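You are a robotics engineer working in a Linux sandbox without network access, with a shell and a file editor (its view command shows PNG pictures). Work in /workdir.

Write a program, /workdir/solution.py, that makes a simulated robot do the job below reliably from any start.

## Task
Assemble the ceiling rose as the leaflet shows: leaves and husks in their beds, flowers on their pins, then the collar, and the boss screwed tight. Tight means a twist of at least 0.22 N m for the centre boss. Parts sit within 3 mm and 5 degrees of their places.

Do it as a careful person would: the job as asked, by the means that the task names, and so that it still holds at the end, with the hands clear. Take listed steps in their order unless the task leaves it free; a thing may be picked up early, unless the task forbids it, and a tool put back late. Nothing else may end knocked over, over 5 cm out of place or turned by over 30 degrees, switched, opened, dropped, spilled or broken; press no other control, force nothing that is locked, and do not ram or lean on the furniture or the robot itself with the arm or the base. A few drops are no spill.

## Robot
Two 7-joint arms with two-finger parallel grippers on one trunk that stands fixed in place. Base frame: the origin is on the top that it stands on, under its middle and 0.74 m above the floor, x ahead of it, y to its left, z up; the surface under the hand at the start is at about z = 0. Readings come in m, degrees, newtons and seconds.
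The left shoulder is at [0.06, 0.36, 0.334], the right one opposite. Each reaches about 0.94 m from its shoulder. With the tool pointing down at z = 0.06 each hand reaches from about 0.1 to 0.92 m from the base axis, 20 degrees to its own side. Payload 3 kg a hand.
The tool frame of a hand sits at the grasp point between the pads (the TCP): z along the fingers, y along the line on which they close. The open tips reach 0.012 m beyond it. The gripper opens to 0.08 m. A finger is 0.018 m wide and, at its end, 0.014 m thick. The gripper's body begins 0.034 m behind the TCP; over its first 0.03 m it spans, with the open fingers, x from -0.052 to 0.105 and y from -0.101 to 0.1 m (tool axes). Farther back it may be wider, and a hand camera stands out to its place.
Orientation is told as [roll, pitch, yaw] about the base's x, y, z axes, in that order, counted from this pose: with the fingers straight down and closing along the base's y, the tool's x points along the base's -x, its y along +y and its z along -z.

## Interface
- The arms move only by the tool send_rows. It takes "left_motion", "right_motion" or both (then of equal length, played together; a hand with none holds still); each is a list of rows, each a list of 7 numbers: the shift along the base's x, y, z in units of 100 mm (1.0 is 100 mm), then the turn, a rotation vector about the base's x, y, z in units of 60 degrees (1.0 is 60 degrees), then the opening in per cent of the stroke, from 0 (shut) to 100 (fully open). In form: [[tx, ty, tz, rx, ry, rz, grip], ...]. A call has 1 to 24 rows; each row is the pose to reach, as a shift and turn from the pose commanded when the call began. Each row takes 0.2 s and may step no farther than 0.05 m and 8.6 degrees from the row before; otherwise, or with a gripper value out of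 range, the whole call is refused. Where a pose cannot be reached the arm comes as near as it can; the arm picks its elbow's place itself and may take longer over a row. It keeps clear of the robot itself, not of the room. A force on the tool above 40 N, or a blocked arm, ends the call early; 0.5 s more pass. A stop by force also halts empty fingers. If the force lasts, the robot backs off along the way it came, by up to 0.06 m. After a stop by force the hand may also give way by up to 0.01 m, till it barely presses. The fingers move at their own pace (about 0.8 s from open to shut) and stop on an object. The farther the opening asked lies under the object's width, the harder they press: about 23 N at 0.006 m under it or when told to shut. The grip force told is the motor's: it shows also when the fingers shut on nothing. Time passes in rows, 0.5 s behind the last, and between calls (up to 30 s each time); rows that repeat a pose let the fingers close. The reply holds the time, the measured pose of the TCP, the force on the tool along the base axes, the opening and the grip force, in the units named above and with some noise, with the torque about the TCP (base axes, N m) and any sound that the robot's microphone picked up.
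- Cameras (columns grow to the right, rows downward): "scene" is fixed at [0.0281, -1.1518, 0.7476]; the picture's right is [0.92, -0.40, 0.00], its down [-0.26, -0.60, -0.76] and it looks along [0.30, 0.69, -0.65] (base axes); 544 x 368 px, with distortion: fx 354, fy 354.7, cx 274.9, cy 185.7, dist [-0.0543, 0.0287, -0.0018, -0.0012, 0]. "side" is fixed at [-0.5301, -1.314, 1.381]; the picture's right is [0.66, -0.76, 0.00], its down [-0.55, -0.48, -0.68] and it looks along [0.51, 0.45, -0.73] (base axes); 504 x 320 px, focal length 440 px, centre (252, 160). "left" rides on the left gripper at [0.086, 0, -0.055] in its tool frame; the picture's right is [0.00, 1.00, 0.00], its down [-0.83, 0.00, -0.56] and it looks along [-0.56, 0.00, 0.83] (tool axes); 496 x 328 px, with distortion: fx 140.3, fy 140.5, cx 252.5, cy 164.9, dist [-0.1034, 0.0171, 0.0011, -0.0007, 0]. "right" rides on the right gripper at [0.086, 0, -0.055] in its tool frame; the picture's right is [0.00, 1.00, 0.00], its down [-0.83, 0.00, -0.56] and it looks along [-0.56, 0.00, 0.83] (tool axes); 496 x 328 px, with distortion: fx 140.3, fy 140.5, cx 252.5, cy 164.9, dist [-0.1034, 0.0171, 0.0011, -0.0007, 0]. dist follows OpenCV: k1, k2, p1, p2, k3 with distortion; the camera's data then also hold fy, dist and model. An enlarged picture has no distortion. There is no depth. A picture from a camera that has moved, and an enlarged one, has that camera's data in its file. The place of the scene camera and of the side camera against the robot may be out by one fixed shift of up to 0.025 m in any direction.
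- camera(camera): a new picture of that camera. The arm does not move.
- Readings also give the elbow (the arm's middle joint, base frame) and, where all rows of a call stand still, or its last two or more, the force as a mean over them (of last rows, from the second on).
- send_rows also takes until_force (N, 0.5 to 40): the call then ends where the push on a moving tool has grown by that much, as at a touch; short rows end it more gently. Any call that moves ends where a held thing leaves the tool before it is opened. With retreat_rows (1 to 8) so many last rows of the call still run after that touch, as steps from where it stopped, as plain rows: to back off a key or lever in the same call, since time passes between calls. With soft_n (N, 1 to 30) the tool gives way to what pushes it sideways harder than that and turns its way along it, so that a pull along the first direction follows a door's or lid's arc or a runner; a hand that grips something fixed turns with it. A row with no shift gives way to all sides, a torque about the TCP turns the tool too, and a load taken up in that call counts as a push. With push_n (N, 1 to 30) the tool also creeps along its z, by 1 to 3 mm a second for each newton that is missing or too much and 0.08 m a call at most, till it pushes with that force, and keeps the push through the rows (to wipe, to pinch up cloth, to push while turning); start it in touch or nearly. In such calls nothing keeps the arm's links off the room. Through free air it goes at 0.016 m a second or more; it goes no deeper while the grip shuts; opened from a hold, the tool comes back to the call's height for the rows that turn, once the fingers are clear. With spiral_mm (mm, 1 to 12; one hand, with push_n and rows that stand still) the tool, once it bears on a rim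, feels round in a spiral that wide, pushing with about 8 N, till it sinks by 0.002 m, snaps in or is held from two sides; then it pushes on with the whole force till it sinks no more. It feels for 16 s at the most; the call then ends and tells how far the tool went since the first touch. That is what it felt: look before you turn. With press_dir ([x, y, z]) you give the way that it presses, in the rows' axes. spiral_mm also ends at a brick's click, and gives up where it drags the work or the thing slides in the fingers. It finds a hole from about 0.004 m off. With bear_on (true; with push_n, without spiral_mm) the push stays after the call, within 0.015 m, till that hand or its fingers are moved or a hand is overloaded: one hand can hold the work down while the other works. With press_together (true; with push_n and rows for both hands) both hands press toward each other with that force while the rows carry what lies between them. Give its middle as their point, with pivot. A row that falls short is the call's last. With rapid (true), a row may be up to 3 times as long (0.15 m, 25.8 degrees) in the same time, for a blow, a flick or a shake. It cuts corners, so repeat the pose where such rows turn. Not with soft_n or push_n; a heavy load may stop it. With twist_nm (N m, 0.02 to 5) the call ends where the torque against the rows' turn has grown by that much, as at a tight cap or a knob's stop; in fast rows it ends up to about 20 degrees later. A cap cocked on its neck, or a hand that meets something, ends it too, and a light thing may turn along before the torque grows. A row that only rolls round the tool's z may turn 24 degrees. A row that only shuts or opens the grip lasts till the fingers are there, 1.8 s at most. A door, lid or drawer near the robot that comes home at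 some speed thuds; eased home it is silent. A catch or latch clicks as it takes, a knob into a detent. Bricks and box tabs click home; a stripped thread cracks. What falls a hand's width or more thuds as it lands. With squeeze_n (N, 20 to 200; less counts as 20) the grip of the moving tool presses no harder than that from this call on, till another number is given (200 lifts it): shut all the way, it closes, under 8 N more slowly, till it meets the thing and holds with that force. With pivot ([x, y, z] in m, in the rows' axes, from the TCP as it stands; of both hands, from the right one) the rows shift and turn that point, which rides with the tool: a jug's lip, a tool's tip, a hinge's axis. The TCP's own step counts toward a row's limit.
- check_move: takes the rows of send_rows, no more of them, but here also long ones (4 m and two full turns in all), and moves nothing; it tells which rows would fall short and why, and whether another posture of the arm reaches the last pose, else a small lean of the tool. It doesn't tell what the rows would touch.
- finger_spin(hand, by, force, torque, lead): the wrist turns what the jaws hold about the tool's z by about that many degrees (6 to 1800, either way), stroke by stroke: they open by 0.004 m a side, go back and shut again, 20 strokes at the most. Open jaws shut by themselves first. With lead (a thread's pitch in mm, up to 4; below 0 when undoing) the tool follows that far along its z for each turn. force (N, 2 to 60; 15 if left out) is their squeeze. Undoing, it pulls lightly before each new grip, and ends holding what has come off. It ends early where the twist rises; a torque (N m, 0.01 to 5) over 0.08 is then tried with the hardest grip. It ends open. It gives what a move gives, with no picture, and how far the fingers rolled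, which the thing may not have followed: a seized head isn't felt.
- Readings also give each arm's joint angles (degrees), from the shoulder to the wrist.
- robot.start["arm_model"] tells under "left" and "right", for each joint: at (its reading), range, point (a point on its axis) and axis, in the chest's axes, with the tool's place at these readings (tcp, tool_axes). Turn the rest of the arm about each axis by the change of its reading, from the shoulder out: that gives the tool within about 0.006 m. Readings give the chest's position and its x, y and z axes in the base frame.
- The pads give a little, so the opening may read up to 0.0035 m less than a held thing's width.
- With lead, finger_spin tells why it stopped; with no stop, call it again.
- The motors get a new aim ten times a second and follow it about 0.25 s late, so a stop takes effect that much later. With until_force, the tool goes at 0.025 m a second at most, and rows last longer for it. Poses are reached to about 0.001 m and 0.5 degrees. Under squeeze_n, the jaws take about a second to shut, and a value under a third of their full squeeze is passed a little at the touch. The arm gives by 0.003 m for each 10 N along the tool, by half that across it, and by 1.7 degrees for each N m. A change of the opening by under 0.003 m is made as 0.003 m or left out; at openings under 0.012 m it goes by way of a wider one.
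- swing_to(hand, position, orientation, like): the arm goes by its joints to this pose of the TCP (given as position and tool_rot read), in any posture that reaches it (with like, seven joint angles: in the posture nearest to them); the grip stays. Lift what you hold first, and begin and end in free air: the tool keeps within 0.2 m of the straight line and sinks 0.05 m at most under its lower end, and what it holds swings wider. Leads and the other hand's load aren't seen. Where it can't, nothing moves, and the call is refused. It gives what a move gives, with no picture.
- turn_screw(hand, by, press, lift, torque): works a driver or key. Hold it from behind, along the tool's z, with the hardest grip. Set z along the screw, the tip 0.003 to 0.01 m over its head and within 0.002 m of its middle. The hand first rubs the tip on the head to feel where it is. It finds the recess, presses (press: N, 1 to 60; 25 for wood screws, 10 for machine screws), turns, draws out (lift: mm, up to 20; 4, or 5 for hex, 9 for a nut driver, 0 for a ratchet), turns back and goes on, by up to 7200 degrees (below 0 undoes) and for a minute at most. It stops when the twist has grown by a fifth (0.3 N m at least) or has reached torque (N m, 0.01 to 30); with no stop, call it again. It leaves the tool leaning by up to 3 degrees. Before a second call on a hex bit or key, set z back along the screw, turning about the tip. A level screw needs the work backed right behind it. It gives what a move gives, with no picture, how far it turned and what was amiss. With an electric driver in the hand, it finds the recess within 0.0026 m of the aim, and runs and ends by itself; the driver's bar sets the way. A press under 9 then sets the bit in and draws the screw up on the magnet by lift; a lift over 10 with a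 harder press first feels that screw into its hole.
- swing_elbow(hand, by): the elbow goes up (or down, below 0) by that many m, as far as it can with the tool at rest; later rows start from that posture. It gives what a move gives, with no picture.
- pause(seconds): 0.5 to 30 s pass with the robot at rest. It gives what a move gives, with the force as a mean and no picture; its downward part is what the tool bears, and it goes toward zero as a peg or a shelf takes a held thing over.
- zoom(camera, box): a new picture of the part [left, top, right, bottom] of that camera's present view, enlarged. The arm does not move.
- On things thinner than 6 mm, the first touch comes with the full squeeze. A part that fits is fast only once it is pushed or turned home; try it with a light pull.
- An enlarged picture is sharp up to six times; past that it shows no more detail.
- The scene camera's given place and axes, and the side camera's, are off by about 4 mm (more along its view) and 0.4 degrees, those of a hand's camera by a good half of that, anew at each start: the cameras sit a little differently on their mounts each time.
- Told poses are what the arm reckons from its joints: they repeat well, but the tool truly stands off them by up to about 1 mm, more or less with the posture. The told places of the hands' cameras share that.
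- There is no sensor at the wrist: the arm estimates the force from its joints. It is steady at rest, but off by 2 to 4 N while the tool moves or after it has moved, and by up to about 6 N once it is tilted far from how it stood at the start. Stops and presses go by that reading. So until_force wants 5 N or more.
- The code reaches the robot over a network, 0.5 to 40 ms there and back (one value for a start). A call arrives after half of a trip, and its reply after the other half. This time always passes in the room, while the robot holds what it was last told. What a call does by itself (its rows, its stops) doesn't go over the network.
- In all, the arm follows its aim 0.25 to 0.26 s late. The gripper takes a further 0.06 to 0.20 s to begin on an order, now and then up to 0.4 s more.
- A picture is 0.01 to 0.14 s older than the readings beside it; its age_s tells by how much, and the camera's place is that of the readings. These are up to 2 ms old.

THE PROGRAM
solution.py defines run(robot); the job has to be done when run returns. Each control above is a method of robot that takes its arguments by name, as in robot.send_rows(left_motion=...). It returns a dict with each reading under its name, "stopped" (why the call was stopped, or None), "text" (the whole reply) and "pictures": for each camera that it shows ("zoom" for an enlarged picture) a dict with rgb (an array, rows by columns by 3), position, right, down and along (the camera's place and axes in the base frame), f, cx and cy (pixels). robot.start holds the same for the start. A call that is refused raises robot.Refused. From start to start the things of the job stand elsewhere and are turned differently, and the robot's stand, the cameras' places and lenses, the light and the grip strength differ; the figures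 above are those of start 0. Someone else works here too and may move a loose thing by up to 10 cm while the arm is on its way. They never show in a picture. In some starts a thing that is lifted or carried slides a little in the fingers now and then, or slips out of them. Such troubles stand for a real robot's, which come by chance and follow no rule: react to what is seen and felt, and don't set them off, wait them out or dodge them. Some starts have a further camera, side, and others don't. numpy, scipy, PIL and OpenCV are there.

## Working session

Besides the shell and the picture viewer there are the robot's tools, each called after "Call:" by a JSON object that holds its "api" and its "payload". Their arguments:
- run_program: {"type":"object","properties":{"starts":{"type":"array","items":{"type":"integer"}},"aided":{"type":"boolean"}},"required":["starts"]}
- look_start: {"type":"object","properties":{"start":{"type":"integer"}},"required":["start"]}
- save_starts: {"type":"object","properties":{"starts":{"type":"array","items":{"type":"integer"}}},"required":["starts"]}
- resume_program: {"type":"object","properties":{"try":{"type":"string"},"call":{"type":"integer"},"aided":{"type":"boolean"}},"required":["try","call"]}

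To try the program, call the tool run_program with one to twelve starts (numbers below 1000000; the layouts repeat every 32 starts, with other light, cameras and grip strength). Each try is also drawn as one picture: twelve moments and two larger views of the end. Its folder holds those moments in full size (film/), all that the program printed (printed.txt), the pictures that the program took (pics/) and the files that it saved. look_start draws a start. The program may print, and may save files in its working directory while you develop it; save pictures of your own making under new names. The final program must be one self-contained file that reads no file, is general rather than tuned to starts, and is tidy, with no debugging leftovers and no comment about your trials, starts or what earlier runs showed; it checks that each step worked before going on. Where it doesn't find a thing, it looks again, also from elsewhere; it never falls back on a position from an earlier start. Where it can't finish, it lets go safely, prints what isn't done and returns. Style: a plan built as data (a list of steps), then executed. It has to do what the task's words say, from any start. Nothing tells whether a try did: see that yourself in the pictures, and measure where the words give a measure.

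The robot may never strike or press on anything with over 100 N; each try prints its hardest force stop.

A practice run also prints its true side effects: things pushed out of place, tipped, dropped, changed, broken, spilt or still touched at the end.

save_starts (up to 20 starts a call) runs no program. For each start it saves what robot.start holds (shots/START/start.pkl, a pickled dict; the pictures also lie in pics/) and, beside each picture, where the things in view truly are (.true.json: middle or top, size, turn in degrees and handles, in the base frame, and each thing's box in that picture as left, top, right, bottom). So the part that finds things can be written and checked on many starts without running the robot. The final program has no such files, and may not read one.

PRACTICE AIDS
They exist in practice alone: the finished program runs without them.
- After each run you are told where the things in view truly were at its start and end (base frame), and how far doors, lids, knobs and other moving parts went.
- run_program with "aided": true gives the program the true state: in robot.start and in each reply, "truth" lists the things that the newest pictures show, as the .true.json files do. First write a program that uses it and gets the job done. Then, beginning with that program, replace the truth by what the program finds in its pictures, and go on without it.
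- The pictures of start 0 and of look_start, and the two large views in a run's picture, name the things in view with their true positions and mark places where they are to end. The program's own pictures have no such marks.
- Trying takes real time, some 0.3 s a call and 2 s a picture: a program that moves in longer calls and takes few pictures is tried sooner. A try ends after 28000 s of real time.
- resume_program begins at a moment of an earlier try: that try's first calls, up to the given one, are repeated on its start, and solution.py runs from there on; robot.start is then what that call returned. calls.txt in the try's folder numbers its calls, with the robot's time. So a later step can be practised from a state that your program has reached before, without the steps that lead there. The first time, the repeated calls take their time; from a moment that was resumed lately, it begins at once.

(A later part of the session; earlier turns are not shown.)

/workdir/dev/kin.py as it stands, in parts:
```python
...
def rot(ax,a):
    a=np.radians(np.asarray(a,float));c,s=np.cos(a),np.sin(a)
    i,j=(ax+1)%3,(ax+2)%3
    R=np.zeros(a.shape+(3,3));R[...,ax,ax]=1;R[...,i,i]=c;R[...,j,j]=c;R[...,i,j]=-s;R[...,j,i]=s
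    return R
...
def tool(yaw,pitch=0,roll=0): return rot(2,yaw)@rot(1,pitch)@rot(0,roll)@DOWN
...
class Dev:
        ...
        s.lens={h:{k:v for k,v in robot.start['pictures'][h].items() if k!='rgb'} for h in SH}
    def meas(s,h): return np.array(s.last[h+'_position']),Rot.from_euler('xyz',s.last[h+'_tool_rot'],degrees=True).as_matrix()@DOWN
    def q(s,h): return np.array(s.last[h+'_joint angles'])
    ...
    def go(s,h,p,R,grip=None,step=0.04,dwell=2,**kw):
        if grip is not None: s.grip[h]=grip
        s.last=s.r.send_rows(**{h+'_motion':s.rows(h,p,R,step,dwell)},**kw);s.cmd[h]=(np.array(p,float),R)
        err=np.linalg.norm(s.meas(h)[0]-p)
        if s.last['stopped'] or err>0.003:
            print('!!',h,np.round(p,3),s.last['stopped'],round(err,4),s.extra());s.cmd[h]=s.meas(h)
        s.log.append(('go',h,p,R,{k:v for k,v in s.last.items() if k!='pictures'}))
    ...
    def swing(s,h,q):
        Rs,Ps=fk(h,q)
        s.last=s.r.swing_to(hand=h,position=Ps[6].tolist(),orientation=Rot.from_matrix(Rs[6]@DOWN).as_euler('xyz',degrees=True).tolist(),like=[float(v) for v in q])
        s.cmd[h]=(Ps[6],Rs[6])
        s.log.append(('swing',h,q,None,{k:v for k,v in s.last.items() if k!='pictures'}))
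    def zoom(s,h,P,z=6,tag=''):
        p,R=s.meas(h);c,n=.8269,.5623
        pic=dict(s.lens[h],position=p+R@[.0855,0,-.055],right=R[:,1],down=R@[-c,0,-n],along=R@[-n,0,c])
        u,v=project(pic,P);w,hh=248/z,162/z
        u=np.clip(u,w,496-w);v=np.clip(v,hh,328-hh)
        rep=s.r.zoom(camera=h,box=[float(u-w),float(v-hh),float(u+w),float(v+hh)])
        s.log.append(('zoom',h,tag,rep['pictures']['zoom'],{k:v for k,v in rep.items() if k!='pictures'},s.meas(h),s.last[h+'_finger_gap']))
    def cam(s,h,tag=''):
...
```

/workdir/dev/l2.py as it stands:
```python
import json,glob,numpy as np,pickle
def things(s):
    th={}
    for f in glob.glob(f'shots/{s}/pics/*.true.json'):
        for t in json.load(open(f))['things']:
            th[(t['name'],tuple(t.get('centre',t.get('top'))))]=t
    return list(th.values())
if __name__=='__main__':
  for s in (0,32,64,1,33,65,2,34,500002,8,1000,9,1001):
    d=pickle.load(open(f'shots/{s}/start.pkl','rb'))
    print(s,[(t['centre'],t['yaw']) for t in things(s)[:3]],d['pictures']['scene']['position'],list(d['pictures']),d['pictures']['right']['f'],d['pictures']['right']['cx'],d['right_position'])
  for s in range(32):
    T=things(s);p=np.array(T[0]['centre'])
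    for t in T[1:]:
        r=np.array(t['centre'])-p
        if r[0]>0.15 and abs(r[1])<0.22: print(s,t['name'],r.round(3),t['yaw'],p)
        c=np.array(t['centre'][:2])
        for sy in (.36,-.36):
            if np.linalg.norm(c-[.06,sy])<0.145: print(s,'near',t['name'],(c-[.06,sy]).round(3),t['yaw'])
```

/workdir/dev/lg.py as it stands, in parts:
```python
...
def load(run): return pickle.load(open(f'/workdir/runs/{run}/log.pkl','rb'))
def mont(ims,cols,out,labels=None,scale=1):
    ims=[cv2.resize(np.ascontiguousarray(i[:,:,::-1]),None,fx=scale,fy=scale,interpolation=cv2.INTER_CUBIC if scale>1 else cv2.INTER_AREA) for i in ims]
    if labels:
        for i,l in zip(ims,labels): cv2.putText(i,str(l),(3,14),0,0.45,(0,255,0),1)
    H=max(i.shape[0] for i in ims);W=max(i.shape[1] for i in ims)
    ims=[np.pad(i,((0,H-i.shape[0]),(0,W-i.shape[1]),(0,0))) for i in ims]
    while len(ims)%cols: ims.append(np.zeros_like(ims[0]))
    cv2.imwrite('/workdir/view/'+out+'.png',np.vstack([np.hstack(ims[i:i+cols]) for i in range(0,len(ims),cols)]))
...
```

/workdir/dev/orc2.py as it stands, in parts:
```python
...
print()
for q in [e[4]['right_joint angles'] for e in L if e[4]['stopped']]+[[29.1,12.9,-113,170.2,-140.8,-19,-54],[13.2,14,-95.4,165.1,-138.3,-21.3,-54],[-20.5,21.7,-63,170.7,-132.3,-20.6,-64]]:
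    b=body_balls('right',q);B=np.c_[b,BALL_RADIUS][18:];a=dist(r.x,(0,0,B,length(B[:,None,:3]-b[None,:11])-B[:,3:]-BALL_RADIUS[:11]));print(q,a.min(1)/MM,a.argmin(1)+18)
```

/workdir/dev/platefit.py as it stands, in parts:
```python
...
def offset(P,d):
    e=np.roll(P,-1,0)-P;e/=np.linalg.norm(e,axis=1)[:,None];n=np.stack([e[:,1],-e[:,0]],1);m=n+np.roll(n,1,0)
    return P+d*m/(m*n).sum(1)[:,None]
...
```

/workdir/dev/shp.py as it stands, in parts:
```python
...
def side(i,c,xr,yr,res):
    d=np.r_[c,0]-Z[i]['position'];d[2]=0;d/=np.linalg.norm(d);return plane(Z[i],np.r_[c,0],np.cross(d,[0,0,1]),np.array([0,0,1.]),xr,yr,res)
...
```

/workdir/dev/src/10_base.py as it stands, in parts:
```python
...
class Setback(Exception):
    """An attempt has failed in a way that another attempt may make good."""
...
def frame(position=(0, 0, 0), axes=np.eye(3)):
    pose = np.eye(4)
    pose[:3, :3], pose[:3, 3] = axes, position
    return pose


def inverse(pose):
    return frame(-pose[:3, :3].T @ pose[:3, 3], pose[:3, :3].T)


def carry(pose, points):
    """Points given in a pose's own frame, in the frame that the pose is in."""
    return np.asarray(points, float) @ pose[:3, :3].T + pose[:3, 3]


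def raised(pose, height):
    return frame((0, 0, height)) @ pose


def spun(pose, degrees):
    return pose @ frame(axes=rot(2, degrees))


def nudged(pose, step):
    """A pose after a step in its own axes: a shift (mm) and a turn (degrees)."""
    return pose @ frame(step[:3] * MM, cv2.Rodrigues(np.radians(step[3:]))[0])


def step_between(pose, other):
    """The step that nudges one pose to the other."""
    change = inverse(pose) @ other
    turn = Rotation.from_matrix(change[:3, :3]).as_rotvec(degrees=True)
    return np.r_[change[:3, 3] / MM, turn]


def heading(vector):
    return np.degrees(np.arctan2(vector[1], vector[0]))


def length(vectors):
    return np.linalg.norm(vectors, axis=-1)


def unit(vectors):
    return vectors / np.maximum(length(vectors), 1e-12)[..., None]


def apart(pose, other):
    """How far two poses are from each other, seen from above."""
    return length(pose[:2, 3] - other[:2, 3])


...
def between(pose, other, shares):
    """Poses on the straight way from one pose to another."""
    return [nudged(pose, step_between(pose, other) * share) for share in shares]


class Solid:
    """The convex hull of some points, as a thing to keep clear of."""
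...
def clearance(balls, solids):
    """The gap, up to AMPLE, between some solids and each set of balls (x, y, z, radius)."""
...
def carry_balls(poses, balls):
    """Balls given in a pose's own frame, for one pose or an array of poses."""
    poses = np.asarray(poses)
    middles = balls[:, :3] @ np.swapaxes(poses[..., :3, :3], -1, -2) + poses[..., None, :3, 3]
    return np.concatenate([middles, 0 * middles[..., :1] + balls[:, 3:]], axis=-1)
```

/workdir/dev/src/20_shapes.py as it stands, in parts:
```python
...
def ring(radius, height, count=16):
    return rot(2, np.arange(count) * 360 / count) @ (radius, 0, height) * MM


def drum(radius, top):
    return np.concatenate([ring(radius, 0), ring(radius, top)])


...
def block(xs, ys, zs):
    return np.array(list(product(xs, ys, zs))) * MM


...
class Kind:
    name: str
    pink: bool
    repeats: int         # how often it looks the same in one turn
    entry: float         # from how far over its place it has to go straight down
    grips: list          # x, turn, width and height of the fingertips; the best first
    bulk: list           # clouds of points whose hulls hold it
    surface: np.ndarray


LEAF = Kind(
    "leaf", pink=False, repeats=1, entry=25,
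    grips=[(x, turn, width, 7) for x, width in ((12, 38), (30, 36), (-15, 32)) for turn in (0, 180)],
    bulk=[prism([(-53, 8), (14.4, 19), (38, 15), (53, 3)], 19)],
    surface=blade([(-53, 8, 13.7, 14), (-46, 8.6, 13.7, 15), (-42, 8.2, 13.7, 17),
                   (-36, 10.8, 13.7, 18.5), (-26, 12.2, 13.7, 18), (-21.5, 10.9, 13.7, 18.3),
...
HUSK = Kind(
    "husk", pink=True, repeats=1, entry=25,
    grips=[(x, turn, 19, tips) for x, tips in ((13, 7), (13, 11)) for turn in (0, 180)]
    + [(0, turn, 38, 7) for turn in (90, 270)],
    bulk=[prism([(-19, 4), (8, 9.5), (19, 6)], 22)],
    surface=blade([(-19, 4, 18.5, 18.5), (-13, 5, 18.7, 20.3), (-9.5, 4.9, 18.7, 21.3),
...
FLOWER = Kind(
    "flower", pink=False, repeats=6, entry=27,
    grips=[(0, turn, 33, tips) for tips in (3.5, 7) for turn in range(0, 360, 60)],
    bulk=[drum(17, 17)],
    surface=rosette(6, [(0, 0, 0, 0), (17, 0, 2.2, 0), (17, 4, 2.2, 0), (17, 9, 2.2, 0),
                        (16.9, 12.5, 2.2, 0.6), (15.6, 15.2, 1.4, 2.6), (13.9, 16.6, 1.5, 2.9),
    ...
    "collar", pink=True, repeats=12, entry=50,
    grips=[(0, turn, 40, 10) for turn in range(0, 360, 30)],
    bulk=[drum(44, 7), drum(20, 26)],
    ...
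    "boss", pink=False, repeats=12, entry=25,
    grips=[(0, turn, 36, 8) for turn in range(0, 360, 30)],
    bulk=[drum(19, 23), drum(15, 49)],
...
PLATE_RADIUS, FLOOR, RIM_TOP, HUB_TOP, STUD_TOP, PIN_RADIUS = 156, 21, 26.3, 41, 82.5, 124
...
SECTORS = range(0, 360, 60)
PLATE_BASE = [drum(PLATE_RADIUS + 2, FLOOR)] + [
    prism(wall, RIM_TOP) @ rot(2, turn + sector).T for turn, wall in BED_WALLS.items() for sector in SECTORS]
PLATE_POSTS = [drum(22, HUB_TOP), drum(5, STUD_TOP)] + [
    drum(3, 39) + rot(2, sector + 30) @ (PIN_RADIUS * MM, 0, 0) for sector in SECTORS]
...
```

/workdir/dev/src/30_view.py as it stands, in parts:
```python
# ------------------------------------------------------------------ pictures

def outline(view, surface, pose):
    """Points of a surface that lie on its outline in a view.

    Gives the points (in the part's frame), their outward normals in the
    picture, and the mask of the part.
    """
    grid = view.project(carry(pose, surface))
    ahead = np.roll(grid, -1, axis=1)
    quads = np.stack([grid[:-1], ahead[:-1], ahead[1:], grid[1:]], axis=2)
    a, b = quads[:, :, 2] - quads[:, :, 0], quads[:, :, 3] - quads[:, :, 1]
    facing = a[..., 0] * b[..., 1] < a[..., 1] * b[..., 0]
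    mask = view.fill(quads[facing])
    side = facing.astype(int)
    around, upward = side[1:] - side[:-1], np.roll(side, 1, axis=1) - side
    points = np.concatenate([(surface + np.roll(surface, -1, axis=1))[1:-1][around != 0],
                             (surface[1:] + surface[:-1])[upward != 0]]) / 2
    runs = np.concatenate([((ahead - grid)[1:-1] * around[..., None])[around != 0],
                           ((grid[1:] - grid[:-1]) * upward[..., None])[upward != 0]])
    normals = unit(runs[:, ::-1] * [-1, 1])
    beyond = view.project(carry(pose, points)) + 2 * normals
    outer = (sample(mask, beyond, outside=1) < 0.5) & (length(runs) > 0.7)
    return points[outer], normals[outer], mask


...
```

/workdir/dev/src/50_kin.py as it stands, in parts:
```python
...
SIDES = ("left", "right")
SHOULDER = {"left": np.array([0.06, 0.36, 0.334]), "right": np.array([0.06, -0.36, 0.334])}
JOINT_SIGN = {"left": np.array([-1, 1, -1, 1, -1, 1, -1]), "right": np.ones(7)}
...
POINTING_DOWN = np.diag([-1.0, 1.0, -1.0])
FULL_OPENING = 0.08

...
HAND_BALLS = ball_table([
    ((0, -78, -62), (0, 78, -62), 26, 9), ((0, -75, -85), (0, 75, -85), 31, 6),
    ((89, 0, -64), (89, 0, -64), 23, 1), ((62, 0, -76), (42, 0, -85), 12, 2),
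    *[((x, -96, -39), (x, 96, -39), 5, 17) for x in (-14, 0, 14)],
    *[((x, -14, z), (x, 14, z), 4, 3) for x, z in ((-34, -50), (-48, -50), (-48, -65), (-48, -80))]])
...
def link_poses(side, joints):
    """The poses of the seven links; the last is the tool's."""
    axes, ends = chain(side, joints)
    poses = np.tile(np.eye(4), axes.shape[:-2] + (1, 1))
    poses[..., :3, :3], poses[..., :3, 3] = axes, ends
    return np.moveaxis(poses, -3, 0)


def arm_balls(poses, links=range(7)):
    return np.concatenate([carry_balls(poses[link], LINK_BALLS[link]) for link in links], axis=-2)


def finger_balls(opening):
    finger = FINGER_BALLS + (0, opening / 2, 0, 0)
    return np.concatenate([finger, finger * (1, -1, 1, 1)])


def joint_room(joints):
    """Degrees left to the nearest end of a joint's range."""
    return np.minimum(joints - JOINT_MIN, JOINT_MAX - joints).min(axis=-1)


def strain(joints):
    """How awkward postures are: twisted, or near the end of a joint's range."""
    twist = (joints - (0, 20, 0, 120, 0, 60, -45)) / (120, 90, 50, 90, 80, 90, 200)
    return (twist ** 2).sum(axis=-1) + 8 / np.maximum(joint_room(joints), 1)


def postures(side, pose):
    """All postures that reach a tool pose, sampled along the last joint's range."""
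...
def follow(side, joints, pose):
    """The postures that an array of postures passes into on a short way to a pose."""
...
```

```bash
cd /workdir/dev/src && python - <<'E'
s=open('20_shapes.py').read()
s=s.replace("grips: list          # x, turn, width and height of the fingertips; the best first","grips: list          # x, turn, width, height of the fingertips, and a cost")
s=s.replace("grips=[(x, turn, width, 7) for x, width in ((12, 38), (30, 36), (-15, 32)) for turn in (0, 180)],",
 "grips=[(x, turn, width, 7, cost) for x, width, cost in ((12, 38, 0), (30, 36, 5), (-15, 32, 5))\n           for turn in (0, 180)],")
s=s.replace("grips=[(x, turn, 19, tips) for x, tips in ((13, 7), (13, 11)) for turn in (0, 180)]\n    + [(0, turn, 38, 7) for turn in (90, 270)],",
 "grips=[(13, turn, 19, 7, 0) for turn in (0, 180)] + [(0, turn, 38, 7, 5) for turn in (90, 270)],")
s=s.replace("grips=[(0, turn, 33, tips) for tips in (3.5, 7) for turn in range(0, 360, 60)],","grips=[(0, turn, 33, tips, cost) for tips, cost in ((3.5, 0), (7, 1)) for turn in range(0, 360, 60)],")
s=s.replace("(0, turn, 40, 10) for","(0, turn, 40, 10, 0) for").replace("(0, turn, 36, 8) for","(0, turn, 36, 8, 0) for")
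open('20_shapes.py','w').write(s)
s=open('30_view.py').read()
s=s.replace('''def outline(view''','''class View:
    """An enlarged picture of a hand camera, with the camera's pose."""

    def __init__(self, picture, mount):
        self.told = frame(picture["position"], np.c_[picture["right"], picture["down"], picture["along"]])
        self.pose = nudged(self.told, mount)
        self.focal, self.centre = picture["f"], np.array([picture["cx"], picture["cy"]])
        self.rgb = picture["rgb"].astype(np.float32)
        self.shape = self.rgb.shape[:2]

    def project(self, points):
        seen = carry(inverse(self.pose), points)
        return self.centre + self.focal * seen[..., :2] / np.maximum(seen[..., 2:], 0.01)

    def ground(self, pixels, height=0.0):
        """The points at some height that pixels show."""
        rays = ((pixels - self.centre) / self.focal) @ self.pose[:3, :2].T + self.pose[:3, 2]
        return self.pose[:3, 3] + rays * (height - self.pose[2, 3]) / np.minimum(rays[..., 2:], -0.01)

    def fill(self, polygons):
        mask = np.zeros(self.shape, np.uint8)
        for polygon in polygons:
            cv2.fillConvexPoly(mask, np.round(polygon * 16).astype(np.int32), 1, cv2.LINE_8, 4)
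        return mask


def outline(view''')
open('30_view.py','w').write(s)
E
cat > 55_scene.py <<'E'
# ----------------------------------------------------------------- the scene

@dataclass(eq=False)
class Part:
    kind: Kind
    pose: np.ndarray

    def bulk(self):
        return [carry(self.pose, points) for points in self.kind.bulk]


@dataclass(eq=False)
class Place:
    """Where a part belongs on the plate."""
    kind: Kind
    offset: np.ndarray


# What the robot keeps its hands away from: the arms' feet and the pole between them.
ROBOT_STAND = [Solid(points) for points in (
    *[drum(91, 150) + SHOULDER[side] * (1, 1, 0) for side in SIDES],
    *[block((-190, -30), (-105, 105), (0, 120)) + SHOULDER[side] * (1, 1, 0) for side in SIDES],
    np.concatenate([ring(45, 0) - (0.01, 0, 0), ring(45, 900) - (0.1, 0, 0)]),
    drum(62, 70), block((-70, 80), (-35, 35), (55, 125)))]
TABLE = block((-1500, 1500), (-1500, 1500), (-500, 0))


@dataclass
class Scene:
    """What is known of the table."""
    plate: np.ndarray = None
    backdrop: list = field(default_factory=list)    # the leaflet and the wall behind it
    loose: list = field(default_factory=list)       # parts that wait
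    filled: list = field(default_factory=list)      # places that hold their part

    def seated(self):
        return [Part(place.kind, self.plate @ place.offset) for place in self.filled]

    def solids(self, without=None):
        clouds = [TABLE] + (self.backdrop or [block((450, 1500), (-1500, 1500), (0, 280)),
                                              block((690, 1500), (-1500, 1500), (0, 1500))])
        if self.plate is not None:
            clouds += [carry(self.plate, points) for points in PLATE_BASE + PLATE_POSTS]
            clouds.append(block((-1000, 1000), (590, 1500), (0, 300)) + self.plate[:3, 3])
        for part in self.loose + self.seated():
            if part is not without:
                clouds += part.bulk()
        return [Solid(points) for points in clouds]


E
cat > 60_arm.py <<'E'
# ------------------------------------------------------------------ the arms

PARKED = np.array([-40, -40, 0, 120, 0, 100, -45])
TOUCH = 8  # newtons


def ball_gap(balls, others):
    gaps = length(balls[..., :, None, :3] - others[..., None, :, :3]) - balls[..., 3:] - others[..., None, :, 3]
    return gaps.min(axis=(-1, -2))


class Arm:
    """One arm with its hand and its camera."""

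    def __init__(self, robot, side, readings):
        self.robot, self.side, self.readings = robot, side, readings
        self.other = SIDES[1 - SIDES.index(side)]
        self.opening = FULL_OPENING
        self.mount = np.zeros(6)    # the camera's true pose, as a step from the told one
        self.load = None            # the part in the hand, with its pose in the tool's frame

    def read(self, name):
        return np.array(self.readings[f"{self.side}_{name}"], float)

    @property
    def pose(self):
        turn = Rotation.from_euler("xyz", self.read("tool_rot"), degrees=True)
        return frame(self.read("position"), turn.as_matrix() @ POINTING_DOWN)

    def call(self, control, **arguments):
        reply = getattr(self.robot, control)(**arguments)
        self.readings.update(reply)
        return reply

    def rows(self, way, stride=0.025):
        start = self.pose
        poses = [start]
        for pose in way:
            step = step_between(poses[-1], pose)
            count = int(max(length(step[:3]) * MM / stride, length(step[3:]) / 8)) + 1
            poses += between(poses[-1], pose, np.arange(1, count + 1) / count)
        rows = [np.r_[(pose[:3, 3] - start[:3, 3]) * 10,
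                      Rotation.from_matrix(pose[:3, :3] @ start[:3, :3].T).as_rotvec(degrees=True) / 60,
                      100 * self.opening / FULL_OPENING].tolist() for pose in poses[1:] + poses[-1:]]
        return {f"{self.side}_motion": rows}

    def can_glide(self, *way):
        return "short" not in self.robot.check_move(**self.rows(way))["text"]

    def glide(self, *way, stride=0.025, **options):
        """Move straight through some poses; tell whether nothing stopped the hand."""
        return self.call("send_rows", **self.rows(way, stride), **options)["stopped"] is None

    def set_fingers(self, opening):
        self.opening = min(opening, FULL_OPENING)
        self.glide()

    def swing(self, joints):
        pose = link_poses(self.side, joints)[6]
        angles = Rotation.from_matrix(pose[:3, :3] @ POINTING_DOWN).as_euler("xyz", degrees=True)
        try:
            reply = self.call("swing_to", hand=self.side, position=pose[:3, 3].tolist(),
                              orientation=angles.tolist(), like=np.asarray(joints, float).tolist())
        except self.robot.Refused:
            return False
        if reply["stopped"]:
            raise Setback(f"the {self.side} arm was stopped on its way: {reply['stopped']}")
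        return True

    def room(self, joints, solids, other_joints=PARKED):
        """The gap that postures leave between the arm's links and the scene or the robot."""
        poses = link_poses(self.side, joints)
        links = arm_balls(poses, range(2, 7))
        hand = carry_balls(poses[6], HAND_BALLS[:16])
        column = arm_balls(poses, range(2))[..., :9, :]
        other = link_poses(self.other, other_joints)
        other = np.concatenate([arm_balls(other), carry_balls(other[6], np.r_[HAND_BALLS[:16], [(0, 0, 0, 0.05)]])])
        outer = np.concatenate([links, hand], axis=-2)
        return np.min([clearance(links + (0, 0, 0, 0.01), solids), clearance(links, ROBOT_STAND),
                       ball_gap(outer[..., 11:, :], column) - 0.028, ball_gap(outer, other) - 0.028], axis=0)

    def way_is_free(self, goal, solids, wary):
        """Whether the straight way of the joints to a posture keeps clear of everything.

        Where an end of the way is tight, a wary way has to gain room from there on.
        """
        start = self.read("joint angles")
        span = abs(goal - start).max()
        path = np.linspace(start, goal, int(span / 2.5) + 3)
        hand = np.concatenate([HAND_BALLS, finger_balls(self.read("finger_gap"))])
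        tools = link_poses(self.side, path)[6]
        gaps = [self.room(path, solids, self.readings[f"{self.other}_joint angles"]),
                clearance(carry_balls(tools, hand), solids + ROBOT_STAND)]
        if self.load:
            skin = carry(self.load.pose, self.load.kind.surface[1, ::3])
            gaps.append(clearance(carry_balls(tools, np.c_[skin, np.full(len(skin), 5 * MM)]), solids))
        gaps = np.min(gaps, axis=0)
        gain = np.linspace(0, span, len(path)) * 0.6 * MM * wary
        return np.all(gaps > np.minimum(np.minimum(gaps[0] + gain, gaps[-1] + gain[::-1]), AMPLE) - 4 * MM)

    def way_out(self, joints):
        """Postures that lead from a given one up into free air."""
        pose = link_poses(self.side, joints)[6]
        outward = (pose[:3, 3] - SHOULDER[self.side]) * (1, 1, 0)
        stops = [joints]
        for height in (0.04, 0.1, 0.2):
            shift = unit(outward) * np.clip(0.42 - length(outward), -height, height) + (0, 0, height)
            higher, reached = follow(self.side, stops[-1:], frame(shift) @ pose)
            if reached[0] and joint_room(higher[0]) > 1:
                stops.append(higher[0])
        bearing = np.clip(heading(outward) * JOINT_SIGN[self.side][0], -70, 50)
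        return stops + [np.array([bearing, -25, 0, 128, 0, 77, joints[6]])]

    def travel(self, goal, solids):
        """Go to a posture, as directly as is safe."""
        stops = self.way_out(goal) + self.way_out(self.read("joint angles"))[:0:-1]
        while stops:
            for wary, index in product((True, False), range(len(stops))):
                if self.way_is_free(stops[index], solids, wary) and self.swing(stops[index]):
                    stops = stops[:index]
                    break
            else:
                raise Setback(f"the {self.side} arm finds no free way")

    def picture(self, points):
        """An enlarged picture that just holds some points, as far as the camera sees them."""
        lens = self.robot.start["pictures"][self.side]
        seen = carry(inverse(self.pose @ CAMERA), points)
        flat = np.clip(seen[:, :2] / np.maximum(seen[:, 2:], 0.01), (-1.6, -1.2), (1.6, 0.75))
        k1, k2 = lens.get("dist", (0, 0))[:2]
        square = (flat ** 2).sum(axis=1, keepdims=True)
        pixels = flat * (1 + k1 * square + k2 * square ** 2) * lens["f"] + (lens["cx"], lens["cy"])
        whole = np.array(lens["rgb"].shape[1::-1], float)
        size = whole * np.clip((np.ptp(pixels, axis=0) / whole).max(), 1 / 6, 0.9)
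        corner = np.clip((pixels.min(axis=0) + pixels.max(axis=0) - size) / 2, 0, whole - size)
        reply = self.robot.zoom(camera=self.side, box=np.r_[corner, corner + size].tolist())
        return View(reply["pictures"]["zoom"], self.mount)


E
python - <<'E'
s=open('50_kin.py').read()
s=s.replace("FULL_OPENING = 0.08","CAMERA = frame((0.0855, 0, -0.055), rot(1, -34.2) @ rot(2, 90))    # in the tool's frame\nFULL_OPENING = 0.08")
open('50_kin.py','w').write(s)
E
cat > 70_plan.py <<'E'
# ------------------------------------------------------- choosing how to grasp

PITCHES = (0, 10, -10, 20, -20, 32, 44, 54, 62)    # leans of the hand that raise its camera
HOVER = 0.105


@dataclass
class Grasp:
    pose: np.ndarray    # of the tool, in the part's frame
    width: float
    cost: float


@dataclass
class Reach:
    """How an arm comes down to a pose of its tool."""
    way: list             # poses, from the hover down
    opening: float
    joints: np.ndarray    # at the hover
    cost: float


@dataclass
class Move:
    arm: Arm
    part: Part
    grasp: Grasp
    goal: np.ndarray
    pick: Reach
    cost: float


def grasps(kind):
    found = []
    for (x, turn, width, tips, cost), pitch in product(kind.grips, PITCHES):
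        axes = rot(2, turn) @ rot(1, pitch) @ POINTING_DOWN
        pad = np.array([x, 0, tips + 9 * abs(axes[2]).sum()])
        found.append(Grasp(frame((pad - 2.5 * axes[:, 2]) * MM, axes), width * MM, cost + abs(pitch) / 12))
    return sorted(found, key=lambda grasp: grasp.cost)


def way_down(pose, kind):
    hover = frame(pose[:3, 2] * (-0.06, -0.06, 0)) @ raised(pose, HOVER)
    return [hover, raised(pose, kind.entry * MM), pose]


def alike(pose, kind):
    """All poses in which a part looks the same as in the given one."""
    return [spun(pose, turn * 360 / kind.repeats) for turn in range(kind.repeats)]


class Planner:
    """Finds ways to handle one part in the scene as it stands."""

    def __init__(self, scene, part, mishaps):
        self.kind, self.solids, self.mishaps = part.kind, scene.solids(without=part), mishaps
        self.known = {}

    def finger_room(self, pose, width):
        """The best opening around a part, and the gap that the hand then leaves."""
        way = way_down(pose, self.kind)
        poses = np.array(between(*way[:2], (0, 0.5)) + between(*way[1:], (0, 0.5, 1)))
        openings = np.minimum(width + np.array([20, 12, 6]) * MM, FULL_OPENING)
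        fingers = np.array([carry_balls(poses, finger_balls(opening)) for opening in openings])
        gaps = clearance(fingers, self.solids + ROBOT_STAND).min(axis=1)
        best = np.argmax(np.minimum(gaps, 3 * MM) + 0.03 * openings)
        body = clearance(carry_balls(poses, HAND_BALLS), self.solids + ROBOT_STAND).min()
        return openings[best], min(4 * gaps[best], body)

    def reach(self, arm, pose, width):
        key = (arm.side, width, *np.round(pose[:3].ravel() + 1e-5, 3))
        if key not in self.known:
            self.known[key] = self.work_out(arm, pose, width)
        return self.known[key]

    def work_out(self, arm, pose, width):
        joints = postures(arm.side, pose)
        if not len(joints):
            return None
        opening, gap = self.finger_room(pose, width)
        if gap < 2 * MM:
            return None
        joints = joints[np.argsort(strain(joints))[:36:3]]
        way = way_down(pose, self.kind)
        path, reached = [], True
        for stop in way[::-1]:
            joints, arrived = follow(arm.side, joints, stop)
            reached &= arrived & (joint_room(joints) > 1)
            path.append(joints)
        gaps = np.minimum(arm.room(np.array(path), self.solids).min(axis=0), gap)
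        costs = strain(np.array(path)).max(axis=0) + 10 * MM / np.maximum(gaps, MM)
        costs[~reached | (gaps < MM)] = np.inf
        costs += 6 * sum(side == arm.side and abs(step_between(pose, other)).max() < 7 for side, other in self.mishaps)
        best = costs.argmin()
        return Reach(way, opening, joints[best], costs[best]) if np.isfinite(costs[best]) else None

    def move(self, arms, part, goals):
        """The best way for one arm to take a part and set it down in one of some poses."""
        best = None
        for grasp, arm in product(grasps(self.kind), arms):
            if best and best.cost < grasp.cost + 5:
                break
            pick = self.reach(arm, part.pose @ grasp.pose, grasp.width)
            for goal in goals if pick else ():
                put = self.reach(arm, goal @ grasp.pose, grasp.width)
                if put:
                    cost = grasp.cost + pick.cost + put.cost + abs(put.joints - pick.joints).max() / 200
                    if not best or cost < best.cost:
                        best = Move(arm, part, grasp, goal, pick, cost)
        return best


def viewpoint(arm, eye, target, turns, solids):
    """The cost and the posture that put an arm's camera at eye, with a free sight of target."""
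    aim = Rotation.align_vectors([unit(np.subtract(target, eye))], [(0, 0, -1)])[0].as_matrix()
    found = []
    for turn in turns:
        axes = aim @ rot(2, turn) @ rot(1, 20) @ POINTING_DOWN
        pose = frame(eye - axes @ CAMERA[:3, 3], axes)
        hand = carry_balls(pose, np.concatenate([HAND_BALLS, finger_balls(FULL_OPENING)]))
        if clearance(hand, solids + ROBOT_STAND) >= AMPLE:
            found += list(postures(arm.side, pose))
    found = np.array(sorted(found, key=strain)[:60:3]).reshape(-1, 7)
    found = found[arm.room(found, solids) > AMPLE / 2] if len(found) else found
    return (strain(found[0]), found[0]) if len(found) else (np.inf, None)


E
cd .. && cat > prod.py <<'E'
import glob,sys
for _f in sorted(glob.glob('/workdir/dev/src/*.py')): exec(compile(open(_f).read(),_f,'exec'))
np.set_printoptions(suppress=True,precision=2,linewidth=170)
E
cat > plantest.py <<'E'
import os,time;os.chdir('/workdir')
from prod import *
from l2 import things
KN={'long plaster leaf':LEAF,'small plaster husk':HUSK,'plaster flower':FLOWER}
def places():
    P=[Place(LEAF,frame(axes=rot(2,s))@frame((82*MM,0,FLOOR*MM))) for s in SECTORS]
    P+=[Place(HUSK,frame(axes=rot(2,s+30))@frame((79*MM,0,FLOOR*MM))) for s in SECTORS]
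    return P+[Place(FLOWER,frame(rot(2,s+30)@(PIN_RADIUS*MM,0,FLOOR*MM))) for s in SECTORS]
if __name__=='__main__':
  arms=[Arm(None,s,{}) for s in SIDES]
  for s in map(int,sys.argv[1:]):
    T=things(s);sc=Scene();P=lambda t:frame((*t['centre'][:2],0),rot(2,t['yaw']))
    sc.plate=P([t for t in T if 'backplate' in t['name']][0]);sc.loose=[Part(KN[t['name']],P(t)) for t in T if t['name'] in KN]
    c=sc.plate[:3,3];foot=.245 if s in (6,18,29) else .185
    sc.backdrop=[np.array([(foot+x,y,z) for x,z in ((0,0),(.147,.26),(.2,0),(.2,.26)) for y in(-.205,.205)])+c,block((385,900),(-2000,2000),(0,1500))+c]
    t=time.time();out=[]
    for pl in places():
        ps=sorted([p for p in sc.loose if p.kind is pl.kind],key=lambda p:apart(p.pose,sc.plate@pl.offset))
        if ps:
            p=ps[0];PL=Planner(sc,p,[]);m=PL.move(arms,p,alike(sc.plate@pl.offset,p.kind));sc.loose.remove(p)
            if m: out.append(f"{m.arm.side[0]}{np.degrees(np.arcsin(m.grasp.pose[2,0])):.0f}:{m.cost:.0f}")
            else:
                pk=any(PL.reach(a,p.pose@g.pose,g.width) for a in arms for g in grasps(p.kind));pt=any(PL.reach(a,sc.plate@pl.offset@g.pose,g.width) for a in arms for g in grasps(p.kind))
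                out.append(p.kind.name.upper()+('' if pk else '-NOPICK'+str(p.pose[:2,3]))+('' if pt else '-NOPUT'))
        sc.filled.append(pl)
    print(s,' '.join(out),f'{time.time()-t:.0f}s',flush=True)
E
export OMP_NUM_THREADS=1 OPENBLAS_NUM_THREADS=1; (python plantest.py $(seq 0 2 30) > /tmp/a.txt 2>&1 &) ; timeout 550 python plantest.py $(seq 1 2 31); sleep 5; cat /tmp/a.txt
```

```text
1 r10:6 r10:5 r10:4 l0:5 l0:7 HUSK-NOPICK[ 0.56 -0.62] r10:5 HUSK r-20:16 HUSK r0:4 r0:4 r0:4 r32:8 r32:13 6s
3 r0:5 l44:17 l10:6 LEAF LEAF-NOPICK[0.45 0.55] l20:8 HUSK l20:9 r10:5 r32:12 l0:4 l0:3 FLOWER-NOPICK[ 0.57 -0.15] FLOWER l54:11 6s
5 l32:6 l0:5 l20:9 l32:21 LEAF r0:4 l0:4 l20:7 l20:9 r0:5 r0:4 l0:3 r0:4 r20:7 r10:4 6s
7 l20:8 r0:5 l0:4 r10:6 l0:9 r10:8 HUSK-NOPICK[ 0.67 -0.62] r20:10 r-10:13 HUSK r0:4 r20:8 r0:5 r32:7 FLOWER 8s
9 r10:5 r20:7 l0:5 l20:7 l20:16 r0:5 l0:5 l0:5 l10:5 r0:5 l0:3 l0:3 FLOWER-NOPICK[ 0.65 -0.19] l20:7 l10:6 4s
11 r10:5 r0:5 r10:4 l10:5 LEAF r0:5 r20:9 HUSK HUSK HUSK-NOPUT r0:4 FLOWER r10:6 r32:10 r32:13 9s
13 r0:4 r-20:6 l20:6 l-10:11 l10:5 r0:4 l0:4 l0:5 l20:7 r44:11 l0:3 l0:3 l0:5 r0:3 l0:6 3s
15 LEAF l0:15 l10:4 l10:5 l20:6 r0:4 HUSK-NOPICK[ 0.54 -0.04] l10:7 l0:5 r20:10 r0:4 r0:4 l0:4 l-20:7 r0:6 4s
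17 r0:6 l0:4 l20:8 l0:5 l20:11 l0:4 HUSK HUSK r10:5 l0:6 l0:3 l0:3 l0:4 l10:5 r0:4 4s
19 r0:4 r0:4 r20:7 r10:5 l10:5 l0:4 l10:6 r0:4 l10:7 HUSK l0:3 l0:4 l-10:4 r0:4 r20:6 3s
21 r0:5 r10:6 l0:4 r32:10 l20:15 r20:6 l0:4 l0:6 l10:7 r0:5 l0:4 l0:4 l-10:5 FLOWER r10:5 4s
23 r-10:6 l0:4 r10:5 l44:10 l0:6 l0:5 l10:6 HUSK l0:5 r20:8 l0:5 l0:3 r0:3 l0:6 r54:17 3s
25 r-10:6 l0:5 l0:5 r-20:14 l20:7 HUSK-NOPICK[ 0.1  -0.04] l0:4 l20:8 r10:4 r10:6 l0:4 l0:4 l0:4 l10:6 l10:5 4s
27 r0:4 l20:12 r10:5 r10:5 l10:7 l0:5 l20:8 l-20:7 r20:7 r0:5 l0:3 r0:3 l0:4 l0:5 r32:11 3s
29 l0:4 l0:4 l20:6 LEAF l10:12 HUSK r20:8 r-10:13 HUSK r10:11 r44:7 FLOWER-NOPICK[ 0.1  -0.46] r32:7 FLOWER r32:7 10s
31 l10:5 l0:6 l0:5 LEAF l10:16 HUSK HUSK-NOPICK[ 0.64 -0.07] l0:5 HUSK r0:4 l0:3 l0:3 l0:5 r0:4 l20:7 5s
0 l0:11 r10:16 r0:5 r0:5 l0:4 HUSK-NOPUT r-10:6 r0:5 HUSK-NOPICK[ 0.68 -0.73] r20:9 r32:8 r0:5 r0:3 FLOWER r20:6 7s
2 l10:7 l20:6 l0:6 LEAF l32:15 r0:4 l0:5 HUSK HUSK r0:4 l0:3 l0:3 l0:5 r-10:6 l32:7 5s
4 l20:10 r0:5 l0:4 l10:5 l20:6 r0:6 r-10:6 r10:5 r20:10 HUSK r0:4 r20:8 r0:6 r32:7 r32:13 7s
6 l0:6 l10:6 l0:4 r-10:13 r10:5 l10:7 HUSK r20:8 r20:8 r10:5 FLOWER l0:5 r0:5 r0:3 r0:4 4s
8 LEAF-NOPICK[0.18 0.46] l10:4 l20:7 l20:12 l20:10 r0:4 l0:4 HUSK HUSK r0:4 l0:3 l0:3 l0:4 l20:7 FLOWER-NOPICK[ 0.65 -0.1 ] 5s
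10 r10:12 r10:6 r10:5 l-10:14 l0:15 r20:8 r0:6 HUSK HUSK HUSK-NOPUT r0:4 r0:4 r0:5 r32:8 FLOWER 9s
12 l32:9 l0:5 l0:4 l32:8 l20:17 r0:4 HUSK HUSK-NOPICK[0.06 0.06] r20:7 l20:7 l0:3 l0:4 l54:10 r20:7 r10:5 8s
14 r10:6 r0:5 l20:9 l10:5 l10:7 r10:5 r0:5 r10:6 r-10:15 HUSK-NOPUT r0:4 r32:15 r0:5 r32:7 r32:19 7s
16 l0:5 l0:5 l0:4 r10:5 l20:12 r0:7 r0:6 HUSK-NOPICK[ 0.66 -0.48] r32:9 r20:12 r10:5 l20:7 r0:3 r44:8 r32:8 5s
18 l0:4 l0:5 LEAF-NOPICK[0.12 0.07] l10:5 l10:12 HUSK HUSK r-10:12 HUSK r10:13 r20:7 r0:5 r32:7 FLOWER r32:7 10s
20 l10:4 l0:6 l0:4 l20:7 l20:12 r0:4 l0:4 l0:6 r20:8 r0:6 l0:3 l0:4 r32:8 r0:5 r10:6 4s
22 l0:5 r0:4 r0:5 r10:5 l0:4 r0:5 l0:4 HUSK r20:7 r20:7 r10:5 r32:9 l10:6 r10:5 r10:6 3s
24 r0:5 r10:6 l10:5 l32:11 l10:6 l0:5 l0:5 l0:6 HUSK r0:6 l0:3 l0:4 l-20:6 FLOWER-NOPICK[ 0.17 -0.36] r0:4 3s
26 r0:5 r0:3 l0:4 LEAF-NOPICK[0.23 0.36] l0:7 r0:4 r0:4 l0:5 r32:9 HUSK l0:3 r0:3 l0:5 r10:5 r0:5 2s
28 l0:5 r20:8 l0:5 r-20:6 l0:6 l20:9 r0:6 r0:5 r20:7 r10:7 l0:4 r0:6 l54:15 r44:8 r10:6 4s
```

```bash
cd /workdir/dev && cat > build.sh <<'E'
#!/bin/bash
# build.sh [extra files appended for development]
cd /workdir/dev; cat src/*.py "$@" > ../solution.py; python -m py_compile ../solution.py && rm -rf ../__pycache__; wc -l ../solution.py
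E
chmod +x build.sh; cat > exp4.py <<'E'
import pickle,time
def run(robot):
    rd=dict(robot.start);arms=[Arm(robot,s,rd) for s in SIDES];sc=Scene();log=[]
    def use(arm,joints):
        for o in arms:
            if o is not arm and abs(o.read('joint angles')-PARKED).max()>8: o.travel(PARKED,sc.solids())
        arm.travel(joints,sc.solids());arm.glide(arm.pose)
    def look(tag,eye,target,turns,pts,who=arms):
        S=sc.solids();o=[(*viewpoint(a,np.array(eye),target,turns,S),a) for a in who];c,q,a=min(o,key=lambda t:t[0])
        if q is None: print('no viewpoint',tag,eye);return
        use(a,q);v=a.picture(pts);log.append((tag,a.side,v.told,v.focal,v.centre,v.rgb.astype(np.uint8),{k:x for k,x in rd.items() if k not in('pictures','text','arm_model')}))
        print(tag,a.side,round(c,1),abs(a.read('joint angles')-q).max().round(1),rd['time_s'])
    try:
        t=[t for t in robot.start['truth'] if 'backplate' in t['name']][0];c=np.array([*t['centre'][:2],0])
        for a in arms: a.glide(raised(a.pose,.40-a.pose[2,3]))
        look('find',(.33,-.15,.5),(.33,-.15,0),(0,180),block((100,560),(-650,400),(0,)))
        sc.plate=frame(c,rot(2,t['yaw']))
        for k,y in enumerate((-.45,-.15,.15,.45)):
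            for ex,tx in ((.27,.17),(.45,.53))[::(-1)**k]:
                look('survey',(ex,c[1]+y,.45),(tx,c[1]+y,0),(0,180),block((-200,200),(-250,250),(0,))+(tx,c[1]+y,0))
        sc.backdrop=[np.array([(.18+x,y,z) for x,z in ((0,0),(.147,.26),(.2,0),(.2,.26)) for y in(-.24,.24)])+c,block((385,900),(-2000,2000),(0,1500))+c]
        for a in arms[::-1]:
            for az in (45,135,225,315):
                look('calib',c+rot(2,az)@(.11,0,.25),c,(az+180,),carry(sc.plate,ring(150,20)),[a])
    finally: pickle.dump(log,open('log.pkl','wb'))
E
./build.sh exp4.py
```

```text
767 ../solution.py
```

Call:
{"api": "run_program", "payload": {"starts": [0,8], "aided": true}}

```text
start 0: the program crashed; ended at 88 s after 53 calls; force stops 0; side effects: none; picture: runs/008_start0/film.png
truly, at the start (base frame, m): rose backplate middle [0.334, -0.403, 0.041], turned -178.0 degrees; long plaster leaf middle [0.287, -0.2, 0.01], turned -4.0 degrees; small plaster husk middle [0.365, -0.605, 0.011], turned 48.0 degrees; plaster flower middle [0.463, -0.687, 0.008], turned 164.0 degrees; long plaster leaf middle [0.329, -0.1, 0.01], turned 51.0 degrees; small plaster husk middle [0.677, -0.727, 0.011], turned -123.0 degrees; plaster flower middle [0.288, -0.608, 0.008], turned -71.0 degrees; long plaster leaf middle [0.217, -0.032, 0.01], turned 78.0 degrees; small plaster husk middle [0.402, -0.888, 0.011], turned 85.0 degrees; plaster flower middle [0.074, -0.509, 0.008], turned 170.0 degrees; long plaster leaf middle [0.445, -0.205, 0.01], turned 1.0 degrees; small plaster husk middle [0.482, -0.612, 0.011], turned -138.0 degrees; plaster flower middle [0.16, -0.746, 0.008], turned 97.0 degrees; long plaster leaf middle [0.497, -0.111, 0.01],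 turned 2.0 degrees; small plaster husk middle [0.413, -0.741, 0.011], turned 89.0 degrees; plaster flower middle [0.32, -0.803, 0.008], turned 12.0 degrees
truly, at the end (base frame, m): rose backplate middle [0.334, -0.403, 0.041], turned -178.0 degrees; long plaster leaf middle [0.287, -0.2, 0.01], turned -4.0 degrees; small plaster husk middle [0.365, -0.605, 0.011], turned 48.0 degrees; plaster flower middle [0.463, -0.687, 0.008], turned 164.0 degrees; long plaster leaf middle [0.329, -0.1, 0.01], turned 51.0 degrees; small plaster husk middle [0.677, -0.727, 0.011], turned -123.0 degrees; plaster flower middle [0.288, -0.608, 0.008], turned -71.0 degrees; long plaster leaf middle [0.217, -0.032, 0.01], turned 78.0 degrees; small plaster husk middle [0.402, -0.888, 0.011], turned 85.0 degrees; plaster flower middle [0.074, -0.509, 0.008], turned 170.0 degrees; long plaster leaf middle [0.445, -0.205, 0.01], turned 1.0 degrees; small plaster husk middle [0.482, -0.612, 0.011], turned -138.0 degrees; plaster flower middle [0.16, -0.746, 0.008], turned 97.0 degrees; long plaster leaf middle [0.497, -0.111, 0.01], turned 2.0 degrees; small plaster husk middle [0.413, -0.741, 0.011], turned 89.0 degrees; plaster flower middle [0.32, -0.803, 0.008], turned 12.0 degrees
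find right 0.7 1.1 11.0
survey right 0.6 1.2 16.8
survey right 3.2 5.3 21.9
survey right 2.8 0.4 30.3
survey right 0.7 0.3 35.9
survey right 0.9 0.4 38.6
survey left 0.8 2.4 46.6
survey right 0.9 3.2 56.3
survey left 0.8 2.1 63.6
calib right 4.2 0.4 72.1
no viewpoint calib [ 0.25621825 -0.32521825  0.25      ]
no viewpoint calib [ 0.25621825 -0.48078175  0.25      ]
calib right 3.3 1.3 75.3
calib left 2.9 1.9 85.1
Traceback (most recent call last):
  File "solution.py", line 766, in run
    look('calib',c+rot(2,az)@(.11,0,.25),c,(az+180,),carry(sc.plate,ring(150,20)),[a])
    ~~~~^^^^^^^^^^^^^^^^^^^^^^^^^^^^^^^^^^^^^^^^^^^^^^^^^^^^^^^^^^^^^^^^^^^^^^^^^^^^^^
  File "solution.py", line 753, in look
    use(a,q);v=a.picture(pts);log.append((tag,a.side,v.told,v.focal,v.centre,v.rgb.astype(np.uint8),{k:x for k,x in rd.items() if k not in('pictures','text','arm_model')}))
    ~~~^^^^^
  File "solution.py", line 749, in use
    arm.travel(joints,sc.solids());arm.glide(arm.pose)
    ~~~~~~~~~~^^^^^^^^^^^^^^^^^^^^
  File "solution.py", line 599, in travel
    raise Setback(f"the {self.side} arm finds no free way")
<run_path>.Setback: the left arm finds no free way

start 8: the program ran to its end; ended at 100 s after 62 calls; force stops 0; side effects: none; picture: runs/008_start8/film.png
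truly, at the start (base frame, m): rose backplate middle [0.355, 0.185, 0.041], turned -90.0 degrees; long plaster leaf middle [0.183, 0.455, 0.01], turned 133.0 degrees; small plaster husk middle [0.536, -0.113, 0.011], turned -19.0 degrees; plaster flower middle [0.652, -0.095, 0.008], turned 83.0 degrees; long plaster leaf middle [0.248, 0.651, 0.01], turned -166.0 degrees; small plaster husk middle [0.353, -0.126, 0.011], turned -58.0 degrees; plaster flower middle [0.254, -0.173, 0.008], turned -34.0 degrees; long plaster leaf middle [0.229, 0.564, 0.01], turned 5.0 degrees; small plaster husk middle [0.569, -0.193, 0.011], turned 134.0 degrees; plaster flower middle [0.404, -0.045, 0.008], turned 153.0 degrees; long plaster leaf middle [0.386, 0.495, 0.01], turned -68.0 degrees; small plaster husk middle [0.141, 0.017, 0.011], turned -155.0 degrees; plaster flower middle [0.468, -0.01, 0.008], turned -40.0 degrees; long plaster leaf middle [0.558, 0.617, 0.01], turned -46.0 degrees; small plaster husk middle [0.479, -0.126, 0.011], turned 4.0 degrees; plaster flower middle [0.326, -0.067, 0.008], turned -73.0 degrees
truly, at the end (base frame, m): rose backplate middle [0.355, 0.185, 0.041], turned -90.0 degrees; long plaster leaf middle [0.183, 0.455, 0.01], turned 133.0 degrees; small plaster husk middle [0.536, -0.113, 0.011], turned -19.0 degrees; plaster flower middle [0.652, -0.095, 0.008], turned 83.0 degrees; long plaster leaf middle [0.248, 0.651, 0.01], turned -166.0 degrees; small plaster husk middle [0.353, -0.126, 0.011], turned -58.0 degrees; plaster flower middle [0.254, -0.173, 0.008], turned -34.0 degrees; long plaster leaf middle [0.229, 0.564, 0.01], turned 5.0 degrees; small plaster husk middle [0.569, -0.193, 0.011], turned 134.0 degrees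; plaster flower middle [0.404, -0.045, 0.008], turned 153.0 degrees; long plaster leaf middle [0.386, 0.495, 0.01], turned -68.0 degrees; small plaster husk middle [0.141, 0.017, 0.011], turned -155.0 degrees; plaster flower middle [0.468, -0.01, 0.008], turned -40.0 degrees; long plaster leaf middle [0.558, 0.617, 0.01], turned -46.0 degrees; small plaster husk middle [0.479, -0.126, 0.011], turned 4.0 degrees; plaster flower middle [0.326, -0.067, 0.008], turned -73.0 degrees
find right 0.7 0.2 6.0
survey right 0.9 0.2 8.4
survey left 0.8 2.1 16.8
survey right 0.8 0.7 26.1
survey left 0.7 1.0 32.9
survey left 0.9 0.2 36.9
survey left 3.4 0.7 42.1
survey left 2.5 1.1 49.9
survey left 0.6 1.9 54.9
calib right 0.8 1.1 62.0
calib right 1.8 0.7 70.0
calib right 0.5 2.6 73.8
calib right 0.4 2.4 77.7
calib left 1.4 1.1 84.4
calib left 3.0 1.2 88.0
calib left 2.0 1.1 92.3
calib left 1.5 0.7 100.5
```

```bash
cd /workdir/dev; tail -6 ../runs/008_start0/calls.txt | cut -c1-260; python - <<'E'
from lg import *
L=load('008_start0');M=load('008_start8')
mont([e[5] for e in L[:9]]+[M[i][5] for i in (2,5,8)],3,'a',labels=list(range(12)))
print([(e[5].shape,e[3]) for e in L[:3]])
E
```

```text
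45 78.2 s swing_to
46 81.8 s swing_to
47 84.2 s swing_to
48 85.1 s send_rows
49 85.1 s zoom
50 88.0 s swing_to
[((324, 496, 3), 197.8), ((324, 496, 3), 352.0), ((324, 496, 3), 347.4)]
```

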